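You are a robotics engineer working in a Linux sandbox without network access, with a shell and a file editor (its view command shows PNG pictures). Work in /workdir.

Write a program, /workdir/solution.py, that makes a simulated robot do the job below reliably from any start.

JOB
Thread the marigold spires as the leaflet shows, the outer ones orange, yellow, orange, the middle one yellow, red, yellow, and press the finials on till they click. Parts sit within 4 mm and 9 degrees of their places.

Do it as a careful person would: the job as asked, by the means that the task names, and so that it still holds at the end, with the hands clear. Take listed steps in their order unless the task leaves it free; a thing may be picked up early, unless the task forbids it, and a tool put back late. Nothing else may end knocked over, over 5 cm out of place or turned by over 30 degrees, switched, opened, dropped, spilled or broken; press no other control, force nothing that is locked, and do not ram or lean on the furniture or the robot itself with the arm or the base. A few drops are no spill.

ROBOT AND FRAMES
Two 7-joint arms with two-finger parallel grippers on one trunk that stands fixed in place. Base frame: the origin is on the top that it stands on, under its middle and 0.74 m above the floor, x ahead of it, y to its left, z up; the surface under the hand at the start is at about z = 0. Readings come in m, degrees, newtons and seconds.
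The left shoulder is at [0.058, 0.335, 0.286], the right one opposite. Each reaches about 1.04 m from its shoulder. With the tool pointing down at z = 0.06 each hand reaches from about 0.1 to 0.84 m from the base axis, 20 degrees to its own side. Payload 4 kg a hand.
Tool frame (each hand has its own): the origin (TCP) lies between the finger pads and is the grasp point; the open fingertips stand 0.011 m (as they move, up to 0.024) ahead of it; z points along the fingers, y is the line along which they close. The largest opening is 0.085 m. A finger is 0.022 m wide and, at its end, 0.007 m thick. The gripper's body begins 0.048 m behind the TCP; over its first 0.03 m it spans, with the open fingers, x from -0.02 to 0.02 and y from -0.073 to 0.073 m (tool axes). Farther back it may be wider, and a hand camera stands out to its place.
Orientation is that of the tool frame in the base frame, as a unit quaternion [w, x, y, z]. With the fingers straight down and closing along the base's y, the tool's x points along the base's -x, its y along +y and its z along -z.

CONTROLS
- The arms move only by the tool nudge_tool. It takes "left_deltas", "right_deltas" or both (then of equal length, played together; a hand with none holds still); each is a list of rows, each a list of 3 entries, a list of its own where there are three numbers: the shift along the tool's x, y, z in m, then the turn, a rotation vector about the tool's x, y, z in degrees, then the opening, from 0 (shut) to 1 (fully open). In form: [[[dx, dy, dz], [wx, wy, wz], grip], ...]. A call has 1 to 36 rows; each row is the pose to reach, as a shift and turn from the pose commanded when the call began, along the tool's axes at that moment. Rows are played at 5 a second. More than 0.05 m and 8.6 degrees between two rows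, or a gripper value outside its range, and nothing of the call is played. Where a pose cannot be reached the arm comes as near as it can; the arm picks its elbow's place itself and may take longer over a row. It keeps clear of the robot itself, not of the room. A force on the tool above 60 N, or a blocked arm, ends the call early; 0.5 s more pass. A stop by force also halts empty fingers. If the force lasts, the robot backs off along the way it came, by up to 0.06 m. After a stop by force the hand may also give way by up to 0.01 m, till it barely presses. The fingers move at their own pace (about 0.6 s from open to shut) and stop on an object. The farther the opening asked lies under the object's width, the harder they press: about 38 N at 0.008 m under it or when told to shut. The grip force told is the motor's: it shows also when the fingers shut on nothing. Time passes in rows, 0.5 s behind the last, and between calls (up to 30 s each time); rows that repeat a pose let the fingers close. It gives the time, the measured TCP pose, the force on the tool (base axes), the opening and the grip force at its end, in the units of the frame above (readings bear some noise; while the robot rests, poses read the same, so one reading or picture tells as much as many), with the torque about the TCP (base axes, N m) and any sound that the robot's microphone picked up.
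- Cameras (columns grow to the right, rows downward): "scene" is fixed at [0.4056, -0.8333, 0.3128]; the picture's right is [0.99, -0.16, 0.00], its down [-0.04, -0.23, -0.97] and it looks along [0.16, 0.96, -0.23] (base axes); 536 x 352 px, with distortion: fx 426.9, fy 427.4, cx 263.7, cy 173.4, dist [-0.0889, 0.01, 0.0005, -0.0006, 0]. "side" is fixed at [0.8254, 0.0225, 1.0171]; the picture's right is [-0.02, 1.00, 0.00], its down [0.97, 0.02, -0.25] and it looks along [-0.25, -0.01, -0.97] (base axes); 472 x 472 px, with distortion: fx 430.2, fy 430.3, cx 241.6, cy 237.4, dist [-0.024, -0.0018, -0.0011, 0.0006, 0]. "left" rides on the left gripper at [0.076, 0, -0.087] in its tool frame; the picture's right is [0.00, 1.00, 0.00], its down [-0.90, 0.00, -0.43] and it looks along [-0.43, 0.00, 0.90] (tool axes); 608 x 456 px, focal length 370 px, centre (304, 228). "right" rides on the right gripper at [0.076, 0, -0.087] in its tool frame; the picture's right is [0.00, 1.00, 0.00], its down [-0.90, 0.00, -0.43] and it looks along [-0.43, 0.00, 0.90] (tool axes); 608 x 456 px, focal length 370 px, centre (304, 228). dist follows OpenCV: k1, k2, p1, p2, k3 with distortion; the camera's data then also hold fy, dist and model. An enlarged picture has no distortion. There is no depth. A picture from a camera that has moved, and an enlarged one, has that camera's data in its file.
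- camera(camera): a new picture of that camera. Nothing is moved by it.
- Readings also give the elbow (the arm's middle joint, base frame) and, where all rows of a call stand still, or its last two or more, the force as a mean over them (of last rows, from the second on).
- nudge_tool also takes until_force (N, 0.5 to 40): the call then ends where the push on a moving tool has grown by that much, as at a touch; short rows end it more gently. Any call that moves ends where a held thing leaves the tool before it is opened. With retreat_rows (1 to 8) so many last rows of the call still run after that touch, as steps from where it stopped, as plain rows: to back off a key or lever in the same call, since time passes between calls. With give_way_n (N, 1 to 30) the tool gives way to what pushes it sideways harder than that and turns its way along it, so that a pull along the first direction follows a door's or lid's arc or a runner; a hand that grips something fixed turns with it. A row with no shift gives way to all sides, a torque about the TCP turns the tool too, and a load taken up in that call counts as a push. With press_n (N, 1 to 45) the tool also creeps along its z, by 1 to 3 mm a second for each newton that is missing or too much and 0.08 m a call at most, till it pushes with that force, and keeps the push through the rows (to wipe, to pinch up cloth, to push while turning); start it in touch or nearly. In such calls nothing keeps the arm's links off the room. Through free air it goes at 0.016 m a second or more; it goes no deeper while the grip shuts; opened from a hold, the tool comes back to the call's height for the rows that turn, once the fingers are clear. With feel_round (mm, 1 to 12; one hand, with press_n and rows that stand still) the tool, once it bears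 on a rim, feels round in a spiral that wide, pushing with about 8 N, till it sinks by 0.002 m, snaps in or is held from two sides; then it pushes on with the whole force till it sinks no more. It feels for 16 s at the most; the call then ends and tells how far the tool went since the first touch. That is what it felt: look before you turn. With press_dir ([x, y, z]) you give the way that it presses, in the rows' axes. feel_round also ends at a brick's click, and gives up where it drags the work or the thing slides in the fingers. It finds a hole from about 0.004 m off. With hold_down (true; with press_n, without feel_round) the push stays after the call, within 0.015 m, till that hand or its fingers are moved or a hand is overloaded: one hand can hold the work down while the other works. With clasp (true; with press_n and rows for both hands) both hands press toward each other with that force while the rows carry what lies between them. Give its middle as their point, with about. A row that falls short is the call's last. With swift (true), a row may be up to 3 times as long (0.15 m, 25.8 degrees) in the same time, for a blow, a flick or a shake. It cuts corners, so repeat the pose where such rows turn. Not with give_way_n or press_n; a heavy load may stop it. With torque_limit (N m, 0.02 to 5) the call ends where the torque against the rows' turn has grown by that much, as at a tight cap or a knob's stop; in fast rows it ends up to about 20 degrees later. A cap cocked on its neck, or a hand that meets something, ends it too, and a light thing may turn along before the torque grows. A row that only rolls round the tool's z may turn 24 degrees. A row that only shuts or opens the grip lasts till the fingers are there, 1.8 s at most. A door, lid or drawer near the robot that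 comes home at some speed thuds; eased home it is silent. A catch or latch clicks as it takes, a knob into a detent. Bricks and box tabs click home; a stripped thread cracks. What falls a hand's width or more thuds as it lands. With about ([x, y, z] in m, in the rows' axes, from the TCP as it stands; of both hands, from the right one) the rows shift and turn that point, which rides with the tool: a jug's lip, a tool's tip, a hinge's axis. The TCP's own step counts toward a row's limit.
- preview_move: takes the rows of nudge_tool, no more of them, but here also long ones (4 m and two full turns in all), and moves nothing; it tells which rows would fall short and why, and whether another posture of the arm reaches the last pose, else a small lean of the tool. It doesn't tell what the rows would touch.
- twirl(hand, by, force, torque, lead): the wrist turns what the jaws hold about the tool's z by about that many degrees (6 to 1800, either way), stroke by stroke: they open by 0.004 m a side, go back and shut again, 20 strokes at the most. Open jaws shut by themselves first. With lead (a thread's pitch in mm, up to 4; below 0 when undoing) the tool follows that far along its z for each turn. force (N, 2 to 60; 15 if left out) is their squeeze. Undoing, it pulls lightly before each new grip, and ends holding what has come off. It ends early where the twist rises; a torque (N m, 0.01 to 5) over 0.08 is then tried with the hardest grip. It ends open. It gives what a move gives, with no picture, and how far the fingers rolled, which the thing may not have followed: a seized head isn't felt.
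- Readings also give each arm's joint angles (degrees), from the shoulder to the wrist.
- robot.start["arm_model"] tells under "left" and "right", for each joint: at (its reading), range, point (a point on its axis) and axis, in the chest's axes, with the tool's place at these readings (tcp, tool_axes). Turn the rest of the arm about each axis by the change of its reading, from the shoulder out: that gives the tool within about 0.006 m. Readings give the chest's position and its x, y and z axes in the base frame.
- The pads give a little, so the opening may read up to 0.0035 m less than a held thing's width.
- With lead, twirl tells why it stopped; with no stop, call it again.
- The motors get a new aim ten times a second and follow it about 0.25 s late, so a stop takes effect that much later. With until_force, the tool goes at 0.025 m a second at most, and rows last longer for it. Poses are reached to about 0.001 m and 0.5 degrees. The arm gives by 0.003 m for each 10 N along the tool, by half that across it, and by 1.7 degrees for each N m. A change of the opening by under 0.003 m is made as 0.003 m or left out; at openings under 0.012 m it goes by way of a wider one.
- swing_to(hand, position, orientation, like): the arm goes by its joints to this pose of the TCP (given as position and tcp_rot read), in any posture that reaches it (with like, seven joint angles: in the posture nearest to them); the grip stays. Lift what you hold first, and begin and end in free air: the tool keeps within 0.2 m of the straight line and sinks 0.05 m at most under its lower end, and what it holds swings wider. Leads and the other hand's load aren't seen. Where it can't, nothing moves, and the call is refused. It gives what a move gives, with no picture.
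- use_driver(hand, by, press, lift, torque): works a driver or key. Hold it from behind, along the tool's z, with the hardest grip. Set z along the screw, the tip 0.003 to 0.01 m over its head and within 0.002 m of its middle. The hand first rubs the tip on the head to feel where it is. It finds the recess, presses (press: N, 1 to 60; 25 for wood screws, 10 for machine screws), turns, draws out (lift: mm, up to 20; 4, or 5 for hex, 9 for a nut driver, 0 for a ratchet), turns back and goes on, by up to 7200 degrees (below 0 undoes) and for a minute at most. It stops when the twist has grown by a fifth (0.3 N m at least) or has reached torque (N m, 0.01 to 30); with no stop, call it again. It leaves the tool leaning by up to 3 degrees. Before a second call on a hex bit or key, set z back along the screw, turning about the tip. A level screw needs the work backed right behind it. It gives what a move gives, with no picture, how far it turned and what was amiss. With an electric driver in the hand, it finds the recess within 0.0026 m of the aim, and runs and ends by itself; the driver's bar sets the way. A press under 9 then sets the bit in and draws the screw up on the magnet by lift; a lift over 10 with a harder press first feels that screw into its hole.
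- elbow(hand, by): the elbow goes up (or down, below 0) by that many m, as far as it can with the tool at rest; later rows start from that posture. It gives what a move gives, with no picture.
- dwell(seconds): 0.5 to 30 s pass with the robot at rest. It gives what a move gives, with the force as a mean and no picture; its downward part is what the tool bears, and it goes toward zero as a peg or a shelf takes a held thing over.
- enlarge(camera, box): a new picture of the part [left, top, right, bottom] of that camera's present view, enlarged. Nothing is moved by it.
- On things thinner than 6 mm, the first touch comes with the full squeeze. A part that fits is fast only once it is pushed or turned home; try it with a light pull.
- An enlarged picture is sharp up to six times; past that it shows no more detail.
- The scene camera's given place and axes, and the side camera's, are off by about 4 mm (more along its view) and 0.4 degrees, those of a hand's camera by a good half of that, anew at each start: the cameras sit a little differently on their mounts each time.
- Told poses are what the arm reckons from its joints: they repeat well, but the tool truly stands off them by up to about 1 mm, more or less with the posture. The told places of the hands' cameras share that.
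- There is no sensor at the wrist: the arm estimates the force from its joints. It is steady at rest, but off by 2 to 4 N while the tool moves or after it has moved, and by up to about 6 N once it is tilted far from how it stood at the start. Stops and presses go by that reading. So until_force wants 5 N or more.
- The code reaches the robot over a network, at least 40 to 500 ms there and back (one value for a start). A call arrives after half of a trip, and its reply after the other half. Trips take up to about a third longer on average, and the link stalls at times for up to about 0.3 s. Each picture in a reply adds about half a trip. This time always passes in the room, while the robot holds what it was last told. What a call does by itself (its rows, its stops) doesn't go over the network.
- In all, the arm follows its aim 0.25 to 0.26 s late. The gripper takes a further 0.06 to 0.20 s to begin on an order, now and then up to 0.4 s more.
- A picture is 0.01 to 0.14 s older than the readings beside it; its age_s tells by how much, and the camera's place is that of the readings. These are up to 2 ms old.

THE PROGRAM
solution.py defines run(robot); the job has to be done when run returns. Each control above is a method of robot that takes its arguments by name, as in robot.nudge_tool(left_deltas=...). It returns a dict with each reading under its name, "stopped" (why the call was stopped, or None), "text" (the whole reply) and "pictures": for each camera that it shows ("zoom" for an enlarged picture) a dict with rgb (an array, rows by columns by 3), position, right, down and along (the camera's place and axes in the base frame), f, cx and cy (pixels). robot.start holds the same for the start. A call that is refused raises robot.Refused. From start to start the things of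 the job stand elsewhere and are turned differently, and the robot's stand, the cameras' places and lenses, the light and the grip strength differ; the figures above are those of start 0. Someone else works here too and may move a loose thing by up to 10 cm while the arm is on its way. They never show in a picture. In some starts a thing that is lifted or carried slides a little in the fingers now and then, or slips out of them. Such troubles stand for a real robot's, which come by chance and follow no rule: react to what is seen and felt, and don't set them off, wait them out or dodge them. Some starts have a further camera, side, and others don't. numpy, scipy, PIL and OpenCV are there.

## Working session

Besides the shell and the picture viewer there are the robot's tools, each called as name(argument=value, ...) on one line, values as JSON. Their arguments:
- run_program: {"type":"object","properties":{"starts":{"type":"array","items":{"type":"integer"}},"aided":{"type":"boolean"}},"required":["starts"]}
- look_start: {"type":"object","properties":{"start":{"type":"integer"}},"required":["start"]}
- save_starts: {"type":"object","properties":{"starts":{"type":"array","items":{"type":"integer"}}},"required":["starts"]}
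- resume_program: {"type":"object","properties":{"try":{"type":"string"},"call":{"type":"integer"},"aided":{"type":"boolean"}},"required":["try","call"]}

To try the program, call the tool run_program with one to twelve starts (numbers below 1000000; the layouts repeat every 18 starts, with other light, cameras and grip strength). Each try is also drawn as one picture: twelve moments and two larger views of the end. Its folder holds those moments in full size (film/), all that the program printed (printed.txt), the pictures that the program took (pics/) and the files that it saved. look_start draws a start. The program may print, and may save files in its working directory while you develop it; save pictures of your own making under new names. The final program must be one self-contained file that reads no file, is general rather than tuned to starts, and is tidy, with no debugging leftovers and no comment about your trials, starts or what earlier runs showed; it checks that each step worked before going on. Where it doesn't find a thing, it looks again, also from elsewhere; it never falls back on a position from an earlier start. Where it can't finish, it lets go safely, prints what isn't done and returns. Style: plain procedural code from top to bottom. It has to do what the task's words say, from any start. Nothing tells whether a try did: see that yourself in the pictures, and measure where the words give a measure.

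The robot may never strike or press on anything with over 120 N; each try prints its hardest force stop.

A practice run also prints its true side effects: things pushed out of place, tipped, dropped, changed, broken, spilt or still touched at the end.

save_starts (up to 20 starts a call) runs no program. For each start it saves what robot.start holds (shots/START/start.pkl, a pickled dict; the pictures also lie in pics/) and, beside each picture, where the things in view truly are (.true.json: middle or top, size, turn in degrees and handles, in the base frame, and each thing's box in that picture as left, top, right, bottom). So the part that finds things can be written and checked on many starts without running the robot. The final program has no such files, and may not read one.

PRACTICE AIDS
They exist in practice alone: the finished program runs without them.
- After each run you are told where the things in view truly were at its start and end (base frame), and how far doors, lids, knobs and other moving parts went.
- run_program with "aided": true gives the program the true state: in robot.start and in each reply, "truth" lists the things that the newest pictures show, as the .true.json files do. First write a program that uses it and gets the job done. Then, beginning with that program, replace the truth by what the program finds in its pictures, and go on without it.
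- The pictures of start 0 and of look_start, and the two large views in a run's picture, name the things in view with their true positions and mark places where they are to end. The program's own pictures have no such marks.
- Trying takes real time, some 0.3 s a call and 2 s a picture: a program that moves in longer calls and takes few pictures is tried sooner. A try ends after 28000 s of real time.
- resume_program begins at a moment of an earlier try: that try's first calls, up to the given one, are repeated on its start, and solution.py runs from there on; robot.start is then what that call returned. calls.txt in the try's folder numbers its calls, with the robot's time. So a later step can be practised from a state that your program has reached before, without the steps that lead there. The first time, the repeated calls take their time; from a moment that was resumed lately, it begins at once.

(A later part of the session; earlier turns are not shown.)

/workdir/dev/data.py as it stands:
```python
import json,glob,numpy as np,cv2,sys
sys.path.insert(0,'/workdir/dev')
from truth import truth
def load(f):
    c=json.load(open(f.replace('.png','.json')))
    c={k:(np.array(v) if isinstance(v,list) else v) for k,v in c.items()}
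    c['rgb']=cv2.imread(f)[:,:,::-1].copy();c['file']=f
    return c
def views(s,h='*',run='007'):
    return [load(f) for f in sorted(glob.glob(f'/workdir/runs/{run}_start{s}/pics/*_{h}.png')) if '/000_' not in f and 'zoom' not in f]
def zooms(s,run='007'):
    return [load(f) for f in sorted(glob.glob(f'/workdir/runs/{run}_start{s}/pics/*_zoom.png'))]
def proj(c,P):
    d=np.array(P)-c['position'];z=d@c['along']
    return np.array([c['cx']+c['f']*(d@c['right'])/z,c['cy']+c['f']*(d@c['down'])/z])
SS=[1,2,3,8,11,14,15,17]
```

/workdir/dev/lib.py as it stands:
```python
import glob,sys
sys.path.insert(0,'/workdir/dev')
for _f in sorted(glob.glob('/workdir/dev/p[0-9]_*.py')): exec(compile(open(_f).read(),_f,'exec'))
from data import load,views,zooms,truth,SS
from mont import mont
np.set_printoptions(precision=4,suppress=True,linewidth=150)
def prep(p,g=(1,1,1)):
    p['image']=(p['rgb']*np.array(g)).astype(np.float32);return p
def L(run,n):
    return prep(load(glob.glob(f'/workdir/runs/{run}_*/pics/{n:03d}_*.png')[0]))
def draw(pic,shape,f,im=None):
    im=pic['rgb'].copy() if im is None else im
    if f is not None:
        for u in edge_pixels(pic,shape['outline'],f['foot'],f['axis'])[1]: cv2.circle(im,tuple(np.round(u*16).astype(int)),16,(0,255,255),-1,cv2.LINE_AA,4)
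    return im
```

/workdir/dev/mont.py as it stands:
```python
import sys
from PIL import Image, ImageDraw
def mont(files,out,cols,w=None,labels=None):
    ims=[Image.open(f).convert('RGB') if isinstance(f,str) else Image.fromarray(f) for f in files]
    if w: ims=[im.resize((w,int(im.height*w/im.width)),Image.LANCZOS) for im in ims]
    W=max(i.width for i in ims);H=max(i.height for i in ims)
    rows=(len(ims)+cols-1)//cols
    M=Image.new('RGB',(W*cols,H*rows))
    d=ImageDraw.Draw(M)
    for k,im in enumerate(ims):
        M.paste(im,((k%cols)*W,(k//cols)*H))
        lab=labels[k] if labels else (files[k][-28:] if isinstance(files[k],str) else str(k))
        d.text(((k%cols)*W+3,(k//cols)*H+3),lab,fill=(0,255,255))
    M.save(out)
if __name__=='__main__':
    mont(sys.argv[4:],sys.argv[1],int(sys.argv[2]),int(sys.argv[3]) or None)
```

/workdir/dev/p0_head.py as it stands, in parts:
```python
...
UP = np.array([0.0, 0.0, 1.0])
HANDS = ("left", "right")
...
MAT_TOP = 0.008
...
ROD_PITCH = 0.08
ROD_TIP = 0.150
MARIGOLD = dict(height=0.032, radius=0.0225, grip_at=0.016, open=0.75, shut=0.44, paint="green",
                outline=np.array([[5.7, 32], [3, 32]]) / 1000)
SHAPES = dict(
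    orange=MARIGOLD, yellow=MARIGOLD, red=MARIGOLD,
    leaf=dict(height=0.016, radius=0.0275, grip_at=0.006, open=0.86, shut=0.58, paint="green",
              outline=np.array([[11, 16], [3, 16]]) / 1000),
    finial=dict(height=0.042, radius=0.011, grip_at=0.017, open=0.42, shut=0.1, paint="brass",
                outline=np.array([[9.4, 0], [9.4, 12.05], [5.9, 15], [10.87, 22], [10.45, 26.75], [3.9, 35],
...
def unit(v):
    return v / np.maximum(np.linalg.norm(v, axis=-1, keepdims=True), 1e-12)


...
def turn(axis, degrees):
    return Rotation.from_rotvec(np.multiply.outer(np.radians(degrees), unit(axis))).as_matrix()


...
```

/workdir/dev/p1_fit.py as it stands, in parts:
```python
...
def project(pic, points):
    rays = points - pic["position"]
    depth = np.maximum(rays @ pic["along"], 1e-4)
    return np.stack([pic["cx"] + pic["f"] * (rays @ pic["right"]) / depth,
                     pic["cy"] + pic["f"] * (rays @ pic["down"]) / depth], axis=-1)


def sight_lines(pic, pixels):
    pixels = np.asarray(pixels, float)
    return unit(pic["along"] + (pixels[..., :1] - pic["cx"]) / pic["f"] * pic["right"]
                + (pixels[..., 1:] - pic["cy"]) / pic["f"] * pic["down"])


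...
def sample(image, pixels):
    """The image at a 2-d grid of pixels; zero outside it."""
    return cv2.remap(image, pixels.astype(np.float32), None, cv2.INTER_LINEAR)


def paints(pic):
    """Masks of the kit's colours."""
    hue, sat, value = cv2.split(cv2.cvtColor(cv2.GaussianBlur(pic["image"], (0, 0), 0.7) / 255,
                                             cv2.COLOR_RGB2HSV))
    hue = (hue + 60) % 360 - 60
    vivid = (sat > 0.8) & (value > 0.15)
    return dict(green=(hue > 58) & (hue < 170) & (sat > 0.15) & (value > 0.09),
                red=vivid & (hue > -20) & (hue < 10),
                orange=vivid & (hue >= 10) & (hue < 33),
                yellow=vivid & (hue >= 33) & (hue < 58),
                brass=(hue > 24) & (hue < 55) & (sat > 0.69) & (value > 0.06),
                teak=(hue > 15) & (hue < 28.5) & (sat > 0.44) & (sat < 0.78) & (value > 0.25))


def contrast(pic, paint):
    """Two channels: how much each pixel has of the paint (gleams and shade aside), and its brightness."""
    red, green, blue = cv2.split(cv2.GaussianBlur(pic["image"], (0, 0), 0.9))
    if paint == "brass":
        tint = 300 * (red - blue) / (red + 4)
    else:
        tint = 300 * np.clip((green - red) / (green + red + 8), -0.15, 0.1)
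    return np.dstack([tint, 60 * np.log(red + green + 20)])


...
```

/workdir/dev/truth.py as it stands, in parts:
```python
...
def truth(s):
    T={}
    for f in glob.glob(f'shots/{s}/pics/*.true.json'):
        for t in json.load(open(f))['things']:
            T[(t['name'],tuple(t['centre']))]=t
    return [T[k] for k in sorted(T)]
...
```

View /workdir/dev/m1.png

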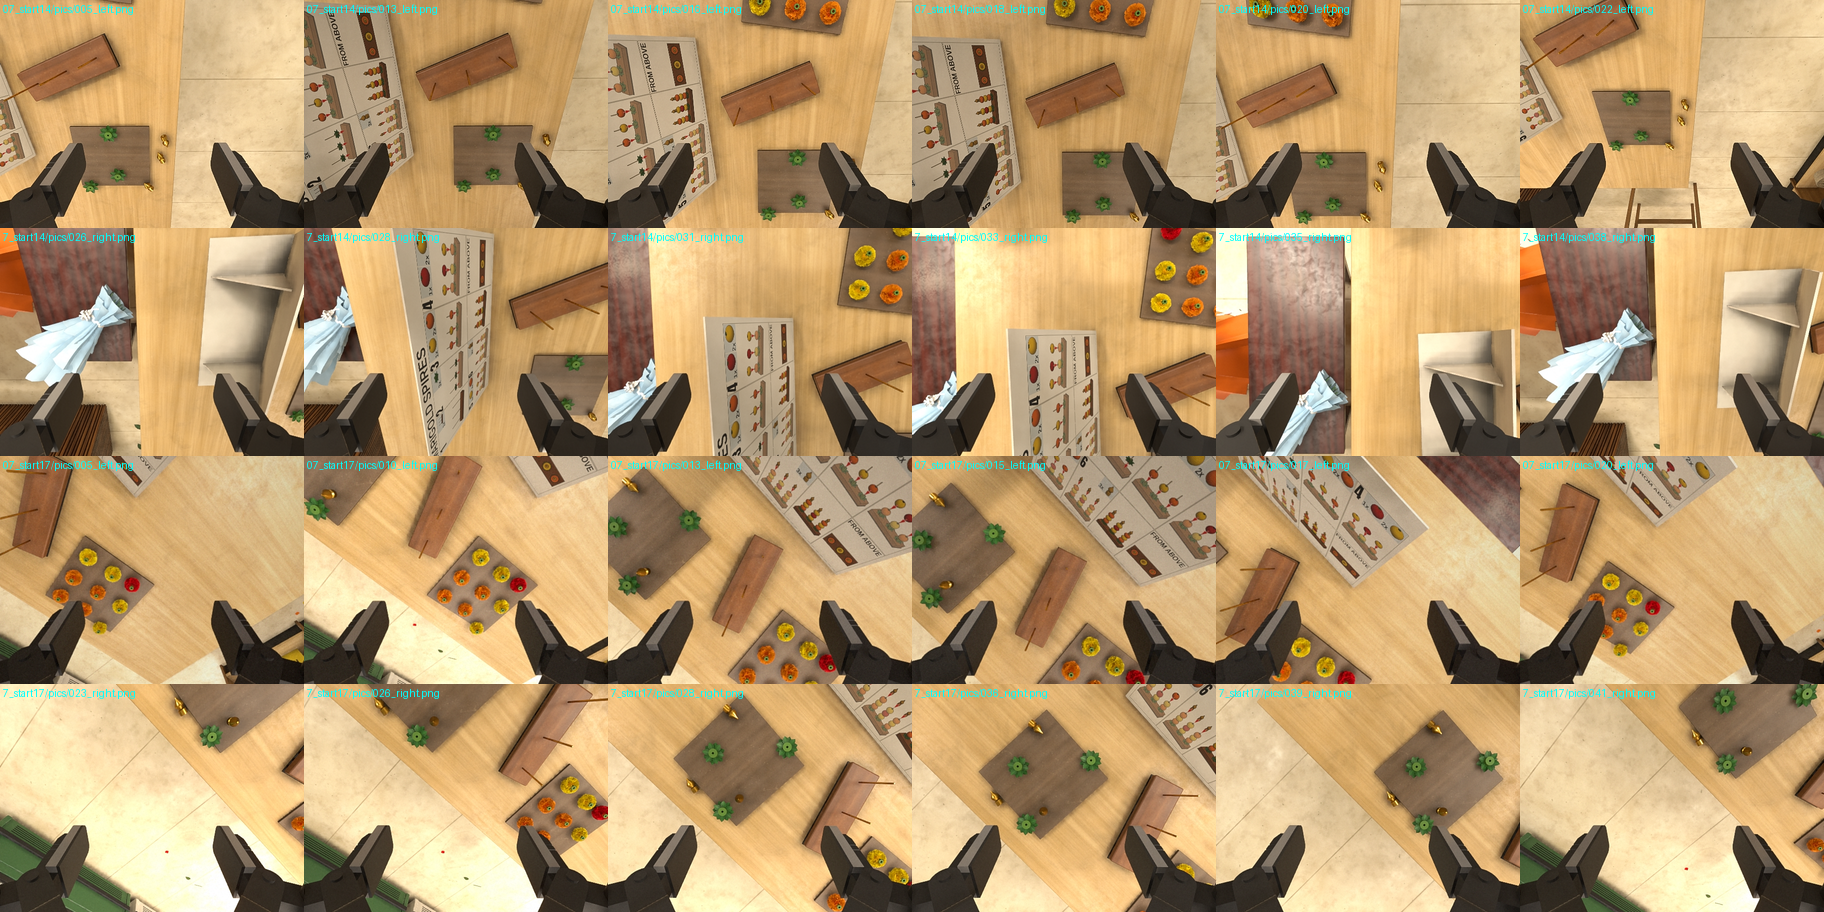

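```bash
cd /workdir/dev; python3 - <<'E'
s=open('p1_fit.py').read()
s=s.replace('''    return np.dstack([tint, 60 * np.log(red + green + 20)])''','''    return np.dstack([tint, 9 * np.sqrt(red + green + 10)])''')
s=s.replace('''                teak=(hue > 15) & (hue < 28.5) & (sat > 0.44) & (sat < 0.78) & (value > 0.25))''','''                teak=(hue > 12) & (hue < 28.5) & (sat > 0.47) & (sat < 0.78) & (value > 0.25),
                mat=(hue > 12) & (hue < 33) & (sat > 0.17) & (sat < 0.46) & (value > 0.15) & (value < 0.72),
                paper=(sat < 0.3) & (value > 0.35))''')
open('p1_fit.py','w').write(s)
s=open('p0_head.py').read()
s=s.replace('[[5.7, 32], [3, 32]]','[[5.75, 32], [2.97, 32]]').replace('[[11, 16], [3, 16]]','[[11, 16], [2.94, 16]]')
open('p0_head.py','w').write(s)
E
cat > p2_bench.py <<'E'
# ---------------------------------------------------------------- reading the bench from several pictures

def colour_gains(pics):
    """Channel gains that give the bench's wood its usual colour."""
    pixels = np.concatenate([pic["rgb"][:280:4, ::4].reshape(-1, 3) for pic in pics]).astype(np.float32)
    hue, sat, value = cv2.cvtColor(pixels[None] / 255, cv2.COLOR_RGB2HSV)[0].T
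    wood = pixels[(hue > 22) & (hue < 50) & (sat > 0.38) & (sat < 0.75) & (value > 0.5) & (value < 0.98)]
    if len(wood) < 500:
        return np.ones(3)
    return np.array([1, 0.78, 0.48]) / np.median(wood / wood[:, :1], axis=0)


def map_points(z):
    """The cells of the bench map at one height."""
    x, y = np.meshgrid(np.arange(-0.1, 1.15, CELL), np.arange(-0.75, 0.75, CELL))
    return np.dstack([x, y, np.full_like(x, z)])


def disc(radius):
    steps = np.arange(-16, 17) * CELL
    return (np.hypot(*np.meshgrid(steps, steps)) <= radius).astype(np.float32)


def spot_parts(pics):
    """Loose parts: patches of a part's colour and size that two pictures show at the same place."""
    cells = map_points(0.02)
    views = [(paints(pic), project(pic, cells)) for pic in pics]
    spots = []
    for kind, shape in SHAPES.items():
        if kind == "rod":
            continue
        core, ring = disc(0.8 * shape["radius"]), disc(0.04) - disc(0.031)
        paint = shape["paint"] if kind in ("leaf", "finial") else kind
        scores = [cv2.filter2D(sample(masks[paint].astype(np.float32), pixels), -1,
                               core / core.sum() - ring / ring.sum()) for masks, pixels in views]
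        score = cv2.GaussianBlur(np.sort(scores, axis=0)[-2], (0, 0), 1.5)
        peaks = (score > 0.4) & (score == cv2.dilate(score, disc(0.03).astype(np.uint8)))
        for cell, value in zip(cells[peaks], score[peaks]):
            spots.append(dict(kind=kind, foot=cell * [1, 1, 0] + MAT_TOP * UP, axis=UP, measured=False,
                              score=value - (kind == "finial")))
    parts = []
    for spot in sorted(spots, key=lambda spot: -spot["score"]):
        if all(np.linalg.norm(spot["foot"] - part["foot"]) > 0.028 for part in parts):
            parts.append(spot)
    return parts


def spot_slabs(pics, paint, z):
    """Flat-topped rectangles of one paint at one height, as boxes that stand on the bench."""
    cells = map_points(z)
    votes = sum(sample(paints(pic)[paint][:280].astype(np.float32), project(pic, cells)) for pic in pics)
    mask = cv2.morphologyEx((votes > 1.4).astype(np.uint8), cv2.MORPH_OPEN, disc(0.006).astype(np.uint8))
    mask = cv2.morphologyEx(mask, cv2.MORPH_CLOSE, disc(0.012).astype(np.uint8))
    mask = cv2.morphologyEx(mask, cv2.MORPH_OPEN, disc(0.016).astype(np.uint8))
    slabs = []
    for contour in cv2.findContours(mask, cv2.RETR_EXTERNAL, cv2.CHAIN_APPROX_NONE)[0]:
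        (x, y), size, yaw = cv2.minAreaRect(cells[contour[:, 0, 1], contour[:, 0, 0], :2].astype(np.float32))
        slabs.append(dict(centre=np.array([x, y, z / 2]), axes=turn(UP, yaw + 90 * (size[1] > size[0])),
                          half=np.array([max(size) + CELL, min(size) + CELL, z]) / 2))
    return slabs


def meeting_points(first, pixels, second, others):
    """Where pairs of sight lines come closest, and by how much they miss."""
    a, b = sight_lines(first, pixels), sight_lines(second, others)
    between, normal = second["position"] - first["position"], np.cross(a, b)
    distance = (np.cross(between, b) * normal).sum(axis=1) / np.maximum((normal ** 2).sum(axis=1), 1e-3)
    return first["position"] + distance[:, None] * a, np.abs(unit(normal) @ between)


def spot_leaflet(pics):
    """The standing leaflet with the struts behind it as a box, from print seen in two pictures."""
    sift, matcher = cv2.SIFT_create(1500, contrastThreshold=0.02), cv2.BFMatcher()
    marks = [sift.detectAndCompute(cv2.cvtColor(pic["rgb"], cv2.COLOR_RGB2GRAY), None) for pic in pics]
    cloud = [np.zeros((0, 3))]
    for (first, (keys, notes)), (second, (other_keys, other_notes)) in itertools.combinations(zip(pics, marks), 2):
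        baseline = np.linalg.norm(first["position"] - second["position"])
        if not 0.05 < baseline < 0.35 or min(len(keys), len(other_keys)) < 10:
            continue
        pairs = [keys[best.queryIdx].pt + other_keys[best.trainIdx].pt for best, runner_up
                 in matcher.knnMatch(notes, other_notes, k=2) if best.distance < 0.8 * runner_up.distance]
        pairs = np.reshape(pairs, (-1, 4))
        points, miss = meeting_points(first, pairs[:, :2], second, pairs[:, 2:])
        cloud.append(points[(miss < 0.004) & (points[:, 2] > 0.045) & (points[:, 2] < 0.3)])
    cloud = np.concatenate(cloud)
    if len(cloud) < 30:
        return None
    trios = cloud[np.random.default_rng(0).integers(len(cloud), size=(600, 3))]
    normals = unit(np.cross(trios[:, 1] - trios[:, 0], trios[:, 2] - trios[:, 0]))
    near = np.abs(((cloud - trios[:, :1]) * normals[:, None]).sum(axis=2)) < 0.006
    leaning = (np.abs(normals[:, 2]) > 0.15) & (np.abs(normals[:, 2]) < 0.7)
    face = cloud[near[(near.sum(axis=1) * leaning).argmax()]]
    if len(face) < 25:
        return None
    normal = np.linalg.svd(face - face.mean(axis=0), full_matrices=False)[2][2]
    normal *= np.sign(normal[2])
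    level = unit(np.cross(UP, normal))
    rise = np.cross(normal, level)
    bottom = face.mean(axis=0) - rise * face[:, 2].mean() / rise[2]
    print(len(cloud),len(face),'lean',np.degrees(np.arcsin(normal[2])).round(1),'u',np.percentile((face-bottom)@level,[0,1,99,100]).round(3),'v',np.percentile((face-bottom)@rise,[0,1,99,100]).round(3))
    return bottom,level,rise,normal
E
sed -i 's/^ROD_TIP = 0.150/ROD_TIP = 0.150\nCELL = 0.0025/' p0_head.py
cat > t3.py <<'E'
from lib import *
import time,os
os.chdir('/workdir')
ims=[]
for s in SS:
    P=[]
    for h in HANDS:
        V=views(s,h);g=colour_gains(V);P+=[prep(v,g) for v in V]
    t=time.time();parts=spot_parts(P);t1=time.time()
    T=truth(s);msg=[]
    for th in T:
        if 'teak' in th['name']: pl=th;continue
        k='leaf' if 'leaf' in th['name'] else 'finial' if 'finial' in th['name'] else [c for c in('orange','yellow','red') if c in th['name']][0]
        d=[(np.linalg.norm(p['foot'][:2]-th['centre'][:2]),i) for i,p in enumerate(parts) if p['kind']==k]
        if d and min(d)[0]<.02: parts[min(d)[1]]['ok']=min(d)[0]
        else: msg.append('MISS %s %s'%(k,th['centre']))
    print(s,'%.1fs'%(t1-t),'maxerr %.3f minscore %.2f'%(max(p.get('ok',0) for p in parts),min(p['score']%1 for p in parts if 'ok' in p)),msg,['FALSE %s %s %.2f'%(p['kind'],p['foot'][:2],p['score']%1) for p in parts if 'ok' not in p])
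    print('   plinth',pl['centre'],pl['yaw'],[(b['centre'][:2].round(3).tolist(),(b['half'][:2]*2).round(3).tolist(),round(np.degrees(np.arctan2(b['axes'][1,0],b['axes'][0,0])))) for b in spot_slabs(P,'teak',.028)])
    print('   mats',[(b['centre'][:2].round(3).tolist(),(b['half'][:2]*2).round(3).tolist()) for b in spot_slabs(P,'mat',.008)])
    t=time.time();lf=spot_leaflet(P)
    if lf:
        u,v=np.meshgrid(np.arange(-.4,.4,.002),np.arange(.4,-.05,-.002));X=lf[0]+u[...,None]*lf[1]+v[...,None]*lf[2]
        acc=0;n=0
        for p in P:
            w=sample(np.ones((280,608),np.float32),project(p,X))*((p['position']-lf[0])@lf[3]>.05);acc=acc+sample(p['image'],project(p,X))*w[...,None];n=n+w
        ims.append((acc/np.maximum(n,1)[...,None]).clip(0,255).astype(np.uint8))
mont(ims,'/workdir/dev/m1.png',4)
E
python3 t3.py
```

```text
1 1.2s maxerr 0.010 minscore 0.81 [] ['FALSE finial [0.22 0.1 ] 0.73', 'FALSE finial [ 0.44 -0.15] 0.59', 'FALSE finial [0.46  0.025] 0.58']
   plinth [0.437, -0.096, 0.075] 70.0 [([0.437, -0.096], [0.266, 0.088], 71)]
   mats [([0.45, 0.251], [0.195, 0.117]), ([0.378, 0.147], [0.034, 0.034]), ([0.515, 0.158], [0.059, 0.052]), ([0.52, 0.093], [0.031, 0.031]), ([0.439, 0.129], [0.12, 0.07]), ([0.469, -0.391], [0.24, 0.215])]
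98 73 lean 30.2 u [-0.189 -0.186  0.186  0.186] v [0.051 0.053 0.136 0.14 ]
2 1.3s maxerr 0.011 minscore 0.81 [] ['FALSE leaf [ 1.1475 -0.465 ] 0.48', 'FALSE leaf [ 0.93 -0.57] 0.44', 'FALSE leaf [ 1.0175 -0.655 ] 0.43', 'FALSE leaf [ 1.0175 -0.4925] 0.40', 'FALSE leaf [ 0.7925 -0.7175] 0.40', 'FALSE finial [0.37  0.245] 0.76', 'FALSE finial [0.2425 0.3625] 0.69', 'FALSE finial [0.315  0.4075] 0.65', 'FALSE finial [0.2825 0.485 ] 0.59', 'FALSE finial [ 0.49   -0.0875] 0.58', 'FALSE finial [ 0.425 -0.02 ] 0.49', 'FALSE finial [0.25   0.1975] 0.47', 'FALSE finial [0.3025 0.23  ] 0.44', 'FALSE finial [0.27   0.2275] 0.43']
   plinth [0.426, 0.006, 0.075] 145.0 [([0.427, 0.011], [0.254, 0.1], 144)]
   mats [([0.593, 0.274], [0.041, 0.036]), ([0.664, 0.271], [0.188, 0.112]), ([0.735, 0.21], [0.062, 0.053]), ([0.578, 0.188], [0.041, 0.036]), ([0.681, 0.167], [0.06, 0.052]), ([0.625, 0.127], [0.038, 0.038]), ([0.283, -0.188], [0.239, 0.238])]
50 44 lean 31.0 u [-0.121 -0.106  0.165  0.165] v [0.055 0.055 0.253 0.26 ]
3 1.1s maxerr 0.014 minscore 0.80 [] ['FALSE leaf [ 0.87   -0.3425] 0.68', 'FALSE leaf [ 0.985  -0.3775] 0.52', 'FALSE leaf [ 0.97  -0.635] 0.44', 'FALSE leaf [ 0.8875 -0.6025] 0.43', 'FALSE leaf [ 0.9225 -0.5825] 0.42', 'FALSE leaf [ 1.01  -0.505] 0.41', 'FALSE finial [0.625  0.0375] 0.78', 'FALSE finial [0.4675 0.535 ] 0.75', 'FALSE finial [0.4975 0.385 ] 0.73', 'FALSE finial [0.5825 0.0875] 0.59', 'FALSE finial [0.23   0.2075] 0.50', 'FALSE finial [0.4825 0.4725] 0.46', 'FALSE finial [0.51   0.0975] 0.45', 'FALSE finial [0.4075 0.42  ] 0.40', 'FALSE finial [0.405 0.33 ] 0.40']
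   plinth [0.547, 0.11, 0.075] 163.0 [([0.544, 0.107], [0.252, 0.096], 163)]
   mats [([0.688, 0.315], [0.215, 0.123]), ([0.714, 0.2], [0.12, 0.073]), ([0.456, 0.151], [0.084, 0.063]), ([0.347, -0.121], [0.241, 0.24])]
8 1.3s maxerr 0.010 minscore 0.79 [] ['FALSE finial [0.245 0.125] 0.74', 'FALSE finial [ 0.475 -0.115] 0.68', 'FALSE finial [ 0.51 -0.01] 0.49', 'FALSE finial [0.22 0.01] 0.43']
   plinth [0.499, 0.009, 0.075] 83.0 [([0.496, 0.011], [0.265, 0.09], 84)]
   mats [([0.598, 0.405], [0.034, 0.034]), ([0.49, 0.358], [0.102, 0.088]), ([0.622, 0.268], [0.059, 0.052]), ([0.478, 0.242], [0.034, 0.033]), ([0.537, 0.254], [0.066, 0.062]), ([0.589, -0.25], [0.235, 0.147]), ([0.541, -0.357], [0.127, 0.123])]
112 64 lean 29.6 u [-0.22  -0.22   0.162  0.174] v [0.051 0.052 0.139 0.139]
11 1.6s maxerr 0.007 minscore 0.75 [] ['FALSE leaf [ 1.0025 -0.64  ] 0.48', 'FALSE leaf [ 0.9175 -0.6075] 0.42', 'FALSE leaf [ 0.9525 -0.5825] 0.42', 'FALSE finial [0.2925 0.24  ] 0.86', 'FALSE finial [0.2925 0.175 ] 0.71', 'FALSE finial [0.375 0.49 ] 0.60', 'FALSE finial [0.45   0.6025] 0.57', 'FALSE finial [0.325 0.385] 0.56', 'FALSE finial [0.5075 0.445 ] 0.55', 'FALSE finial [ 0.5525 -0.005 ] 0.49', 'FALSE finial [ 0.5725 -0.035 ] 0.48', 'FALSE finial [0.4925 0.12  ] 0.46', 'FALSE finial [ 0.5775 -0.1125] 0.45', 'FALSE finial [ 0.525 -0.12 ] 0.44', 'FALSE finial [0.3275 0.2   ] 0.41']
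   plinth [0.535, 0.005, 0.075] 100.0 [([0.532, 0.006], [0.257, 0.088], 100)]
   mats [([0.675, 0.265], [0.206, 0.118]), ([0.722, 0.171], [0.067, 0.063]), ([0.664, 0.136], [0.038, 0.038]), ([0.361, -0.185], [0.243, 0.242])]
44 28 lean 30.3 u [-0.131 -0.131  0.239  0.241] v [0.053 0.053 0.254 0.264]
14 1.4s maxerr 0.013 minscore 0.55 ['MISS finial [0.767, 0.405, 0.01]', 'MISS orange [0.274, 0.293, 0.024]', 'MISS red [0.155, 0.147, 0.024]', 'MISS yellow [0.195, 0.302, 0.024]'] ['FALSE orange [ 0.5425 -0.6875] 0.50', 'FALSE orange [ 0.405 -0.71 ] 0.40', 'FALSE finial [ 0.4425 -0.2   ] 0.86', 'FALSE finial [ 0.6975 -0.1875] 0.81', 'FALSE finial [ 0.635  -0.2575] 0.75', 'FALSE finial [0.7475 0.3975] 0.74', 'FALSE finial [ 0.465  -0.0825] 0.74', 'FALSE finial [0.6   0.035] 0.56', 'FALSE finial [ 1.015 -0.665] 0.52', 'FALSE finial [ 0.9725 -0.645 ] 0.50', 'FALSE finial [ 0.9075 -0.5475] 0.48', 'FALSE finial [0.5725 0.1525] 0.45', 'FALSE finial [ 0.9325 -0.63  ] 0.43', 'FALSE finial [ 0.61   -0.0875] 0.41', 'FALSE finial [ 0.545 -0.085] 0.40']
   plinth [0.544, 0.149, 0.075] 112.0 [([0.543, 0.142], [0.264, 0.089], 112), ([0.466, -0.074], [0.096, 0.038], 3), ([0.447, -0.426], [0.05, 0.038], 45), ([0.501, -0.466], [0.065, 0.039], 34), ([0.566, -0.594], [0.09, 0.045], 90), ([0.462, -0.624], [0.045, 0.042], 90)]
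   mats [([0.737, 0.303], [0.093, 0.048]), ([0.317, 0.245], [0.067, 0.048]), ([0.234, 0.184], [0.038, 0.034]), ([0.333, 0.165], [0.087, 0.047]), ([0.737, 0.159], [0.09, 0.048]), ([0.209, 0.129], [0.06, 0.05]), ([0.65, -0.467], [0.087, 0.062]), ([0.412, -0.533], [0.268, 0.237])]
47 26 lean 30.5 u [-0.198 -0.198  0.186  0.186] v [0.053 0.053 0.189 0.189]
15 1.2s maxerr 0.012 minscore 0.78 [] ['FALSE finial [0.2525 0.1375] 0.77', 'FALSE finial [ 0.535  -0.0125] 0.59', 'FALSE finial [ 0.555  -0.0925] 0.53', 'FALSE finial [0.46 0.01] 0.52', 'FALSE finial [0.49   0.0375] 0.50', 'FALSE finial [ 0.52  -0.055] 0.50', 'FALSE finial [0.4175 0.0925] 0.43', 'FALSE finial [0.225 0.025] 0.41']
   plinth [0.514, 0.012, 0.075] -47.0 [([0.511, 0.012], [0.262, 0.091], 133)]
   mats [([0.485, 0.358], [0.107, 0.098]), ([0.461, 0.25], [0.04, 0.036]), ([0.526, 0.25], [0.054, 0.05]), ([0.488, -0.197], [0.109, 0.052]), ([0.615, -0.239], [0.18, 0.167]), ([0.476, -0.317], [0.048, 0.035]), ([0.493, -0.364], [0.036, 0.033])]
66 30 lean 33.0 u [-0.209 -0.209  0.147  0.151] v [0.057 0.057 0.149 0.149]
17 1.6s maxerr 0.009 minscore 0.80 [] ['FALSE leaf [ 0.9875 -0.6425] 0.47', 'FALSE leaf [ 1.0175 -0.6225] 0.45', 'FALSE leaf [ 0.9125 -0.605 ] 0.45', 'FALSE leaf [ 0.9475 -0.5825] 0.42', 'FALSE finial [0.4125 0.32  ] 0.74', 'FALSE finial [0.565 0.005] 0.69', 'FALSE finial [0.2975 0.465 ] 0.69', 'FALSE finial [0.23 0.37] 0.66', 'FALSE finial [0.345 0.43 ] 0.61']
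   plinth [0.502, 0.09, 0.075] 153.0 [([0.501, 0.087], [0.251, 0.1], 153)]
   mats [([0.737, 0.256], [0.065, 0.048]), ([0.639, 0.229], [0.041, 0.038]), ([0.688, 0.196], [0.06, 0.056]), ([0.646, 0.145], [0.036, 0.036]), ([0.743, 0.146], [0.06, 0.037]), ([0.708, 0.093], [0.041, 0.036]), ([0.376, -0.175], [0.241, 0.239])]
58 38 lean 29.5 u [-0.123 -0.123  0.21   0.218] v [0.052 0.052 0.189 0.189]
```

View /workdir/dev/m1.png

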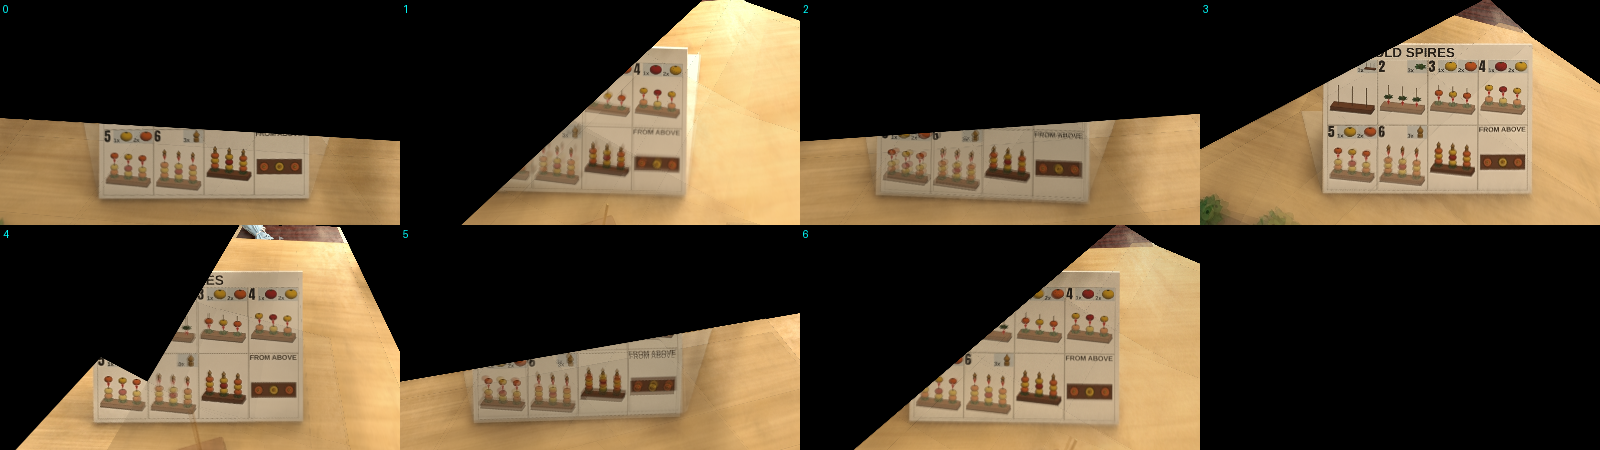

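```bash
cd /workdir/dev; cat > t4.py <<'E'
from lib import *
import os
os.chdir('/workdir')
ims=[]
for s in (3,11,14):
    P=[]
    for h in HANDS:
        V=views(s,h);g=colour_gains(V);P+=[prep(v,g) for v in V]
    for p in (P[2],P[8]):
        m=paints(p);im=(p['image'].clip(0,255)*.6).astype(np.uint8)
        for k,c in(('brass',(255,0,255)),('mat',(0,0,200)),('paper',(0,200,200)),('teak',(0,160,0))): im[m[k]]=c
        ims.append(im)
    X=map_points(0);acc=0;n=0;mx=0
    for p in P:
        U=project(p,X);w=sample(np.ones((280,608),np.float32),U);acc=acc+sample(p['image'],U)*w[...,None];n=n+w
    ims.append((acc/np.maximum(n,1)[...,None]).clip(0,255).astype(np.uint8)[50:-50])
mont(ims,'/workdir/dev/m1.png',3)
E
python3 t4.py
```

```text
(no output)
```

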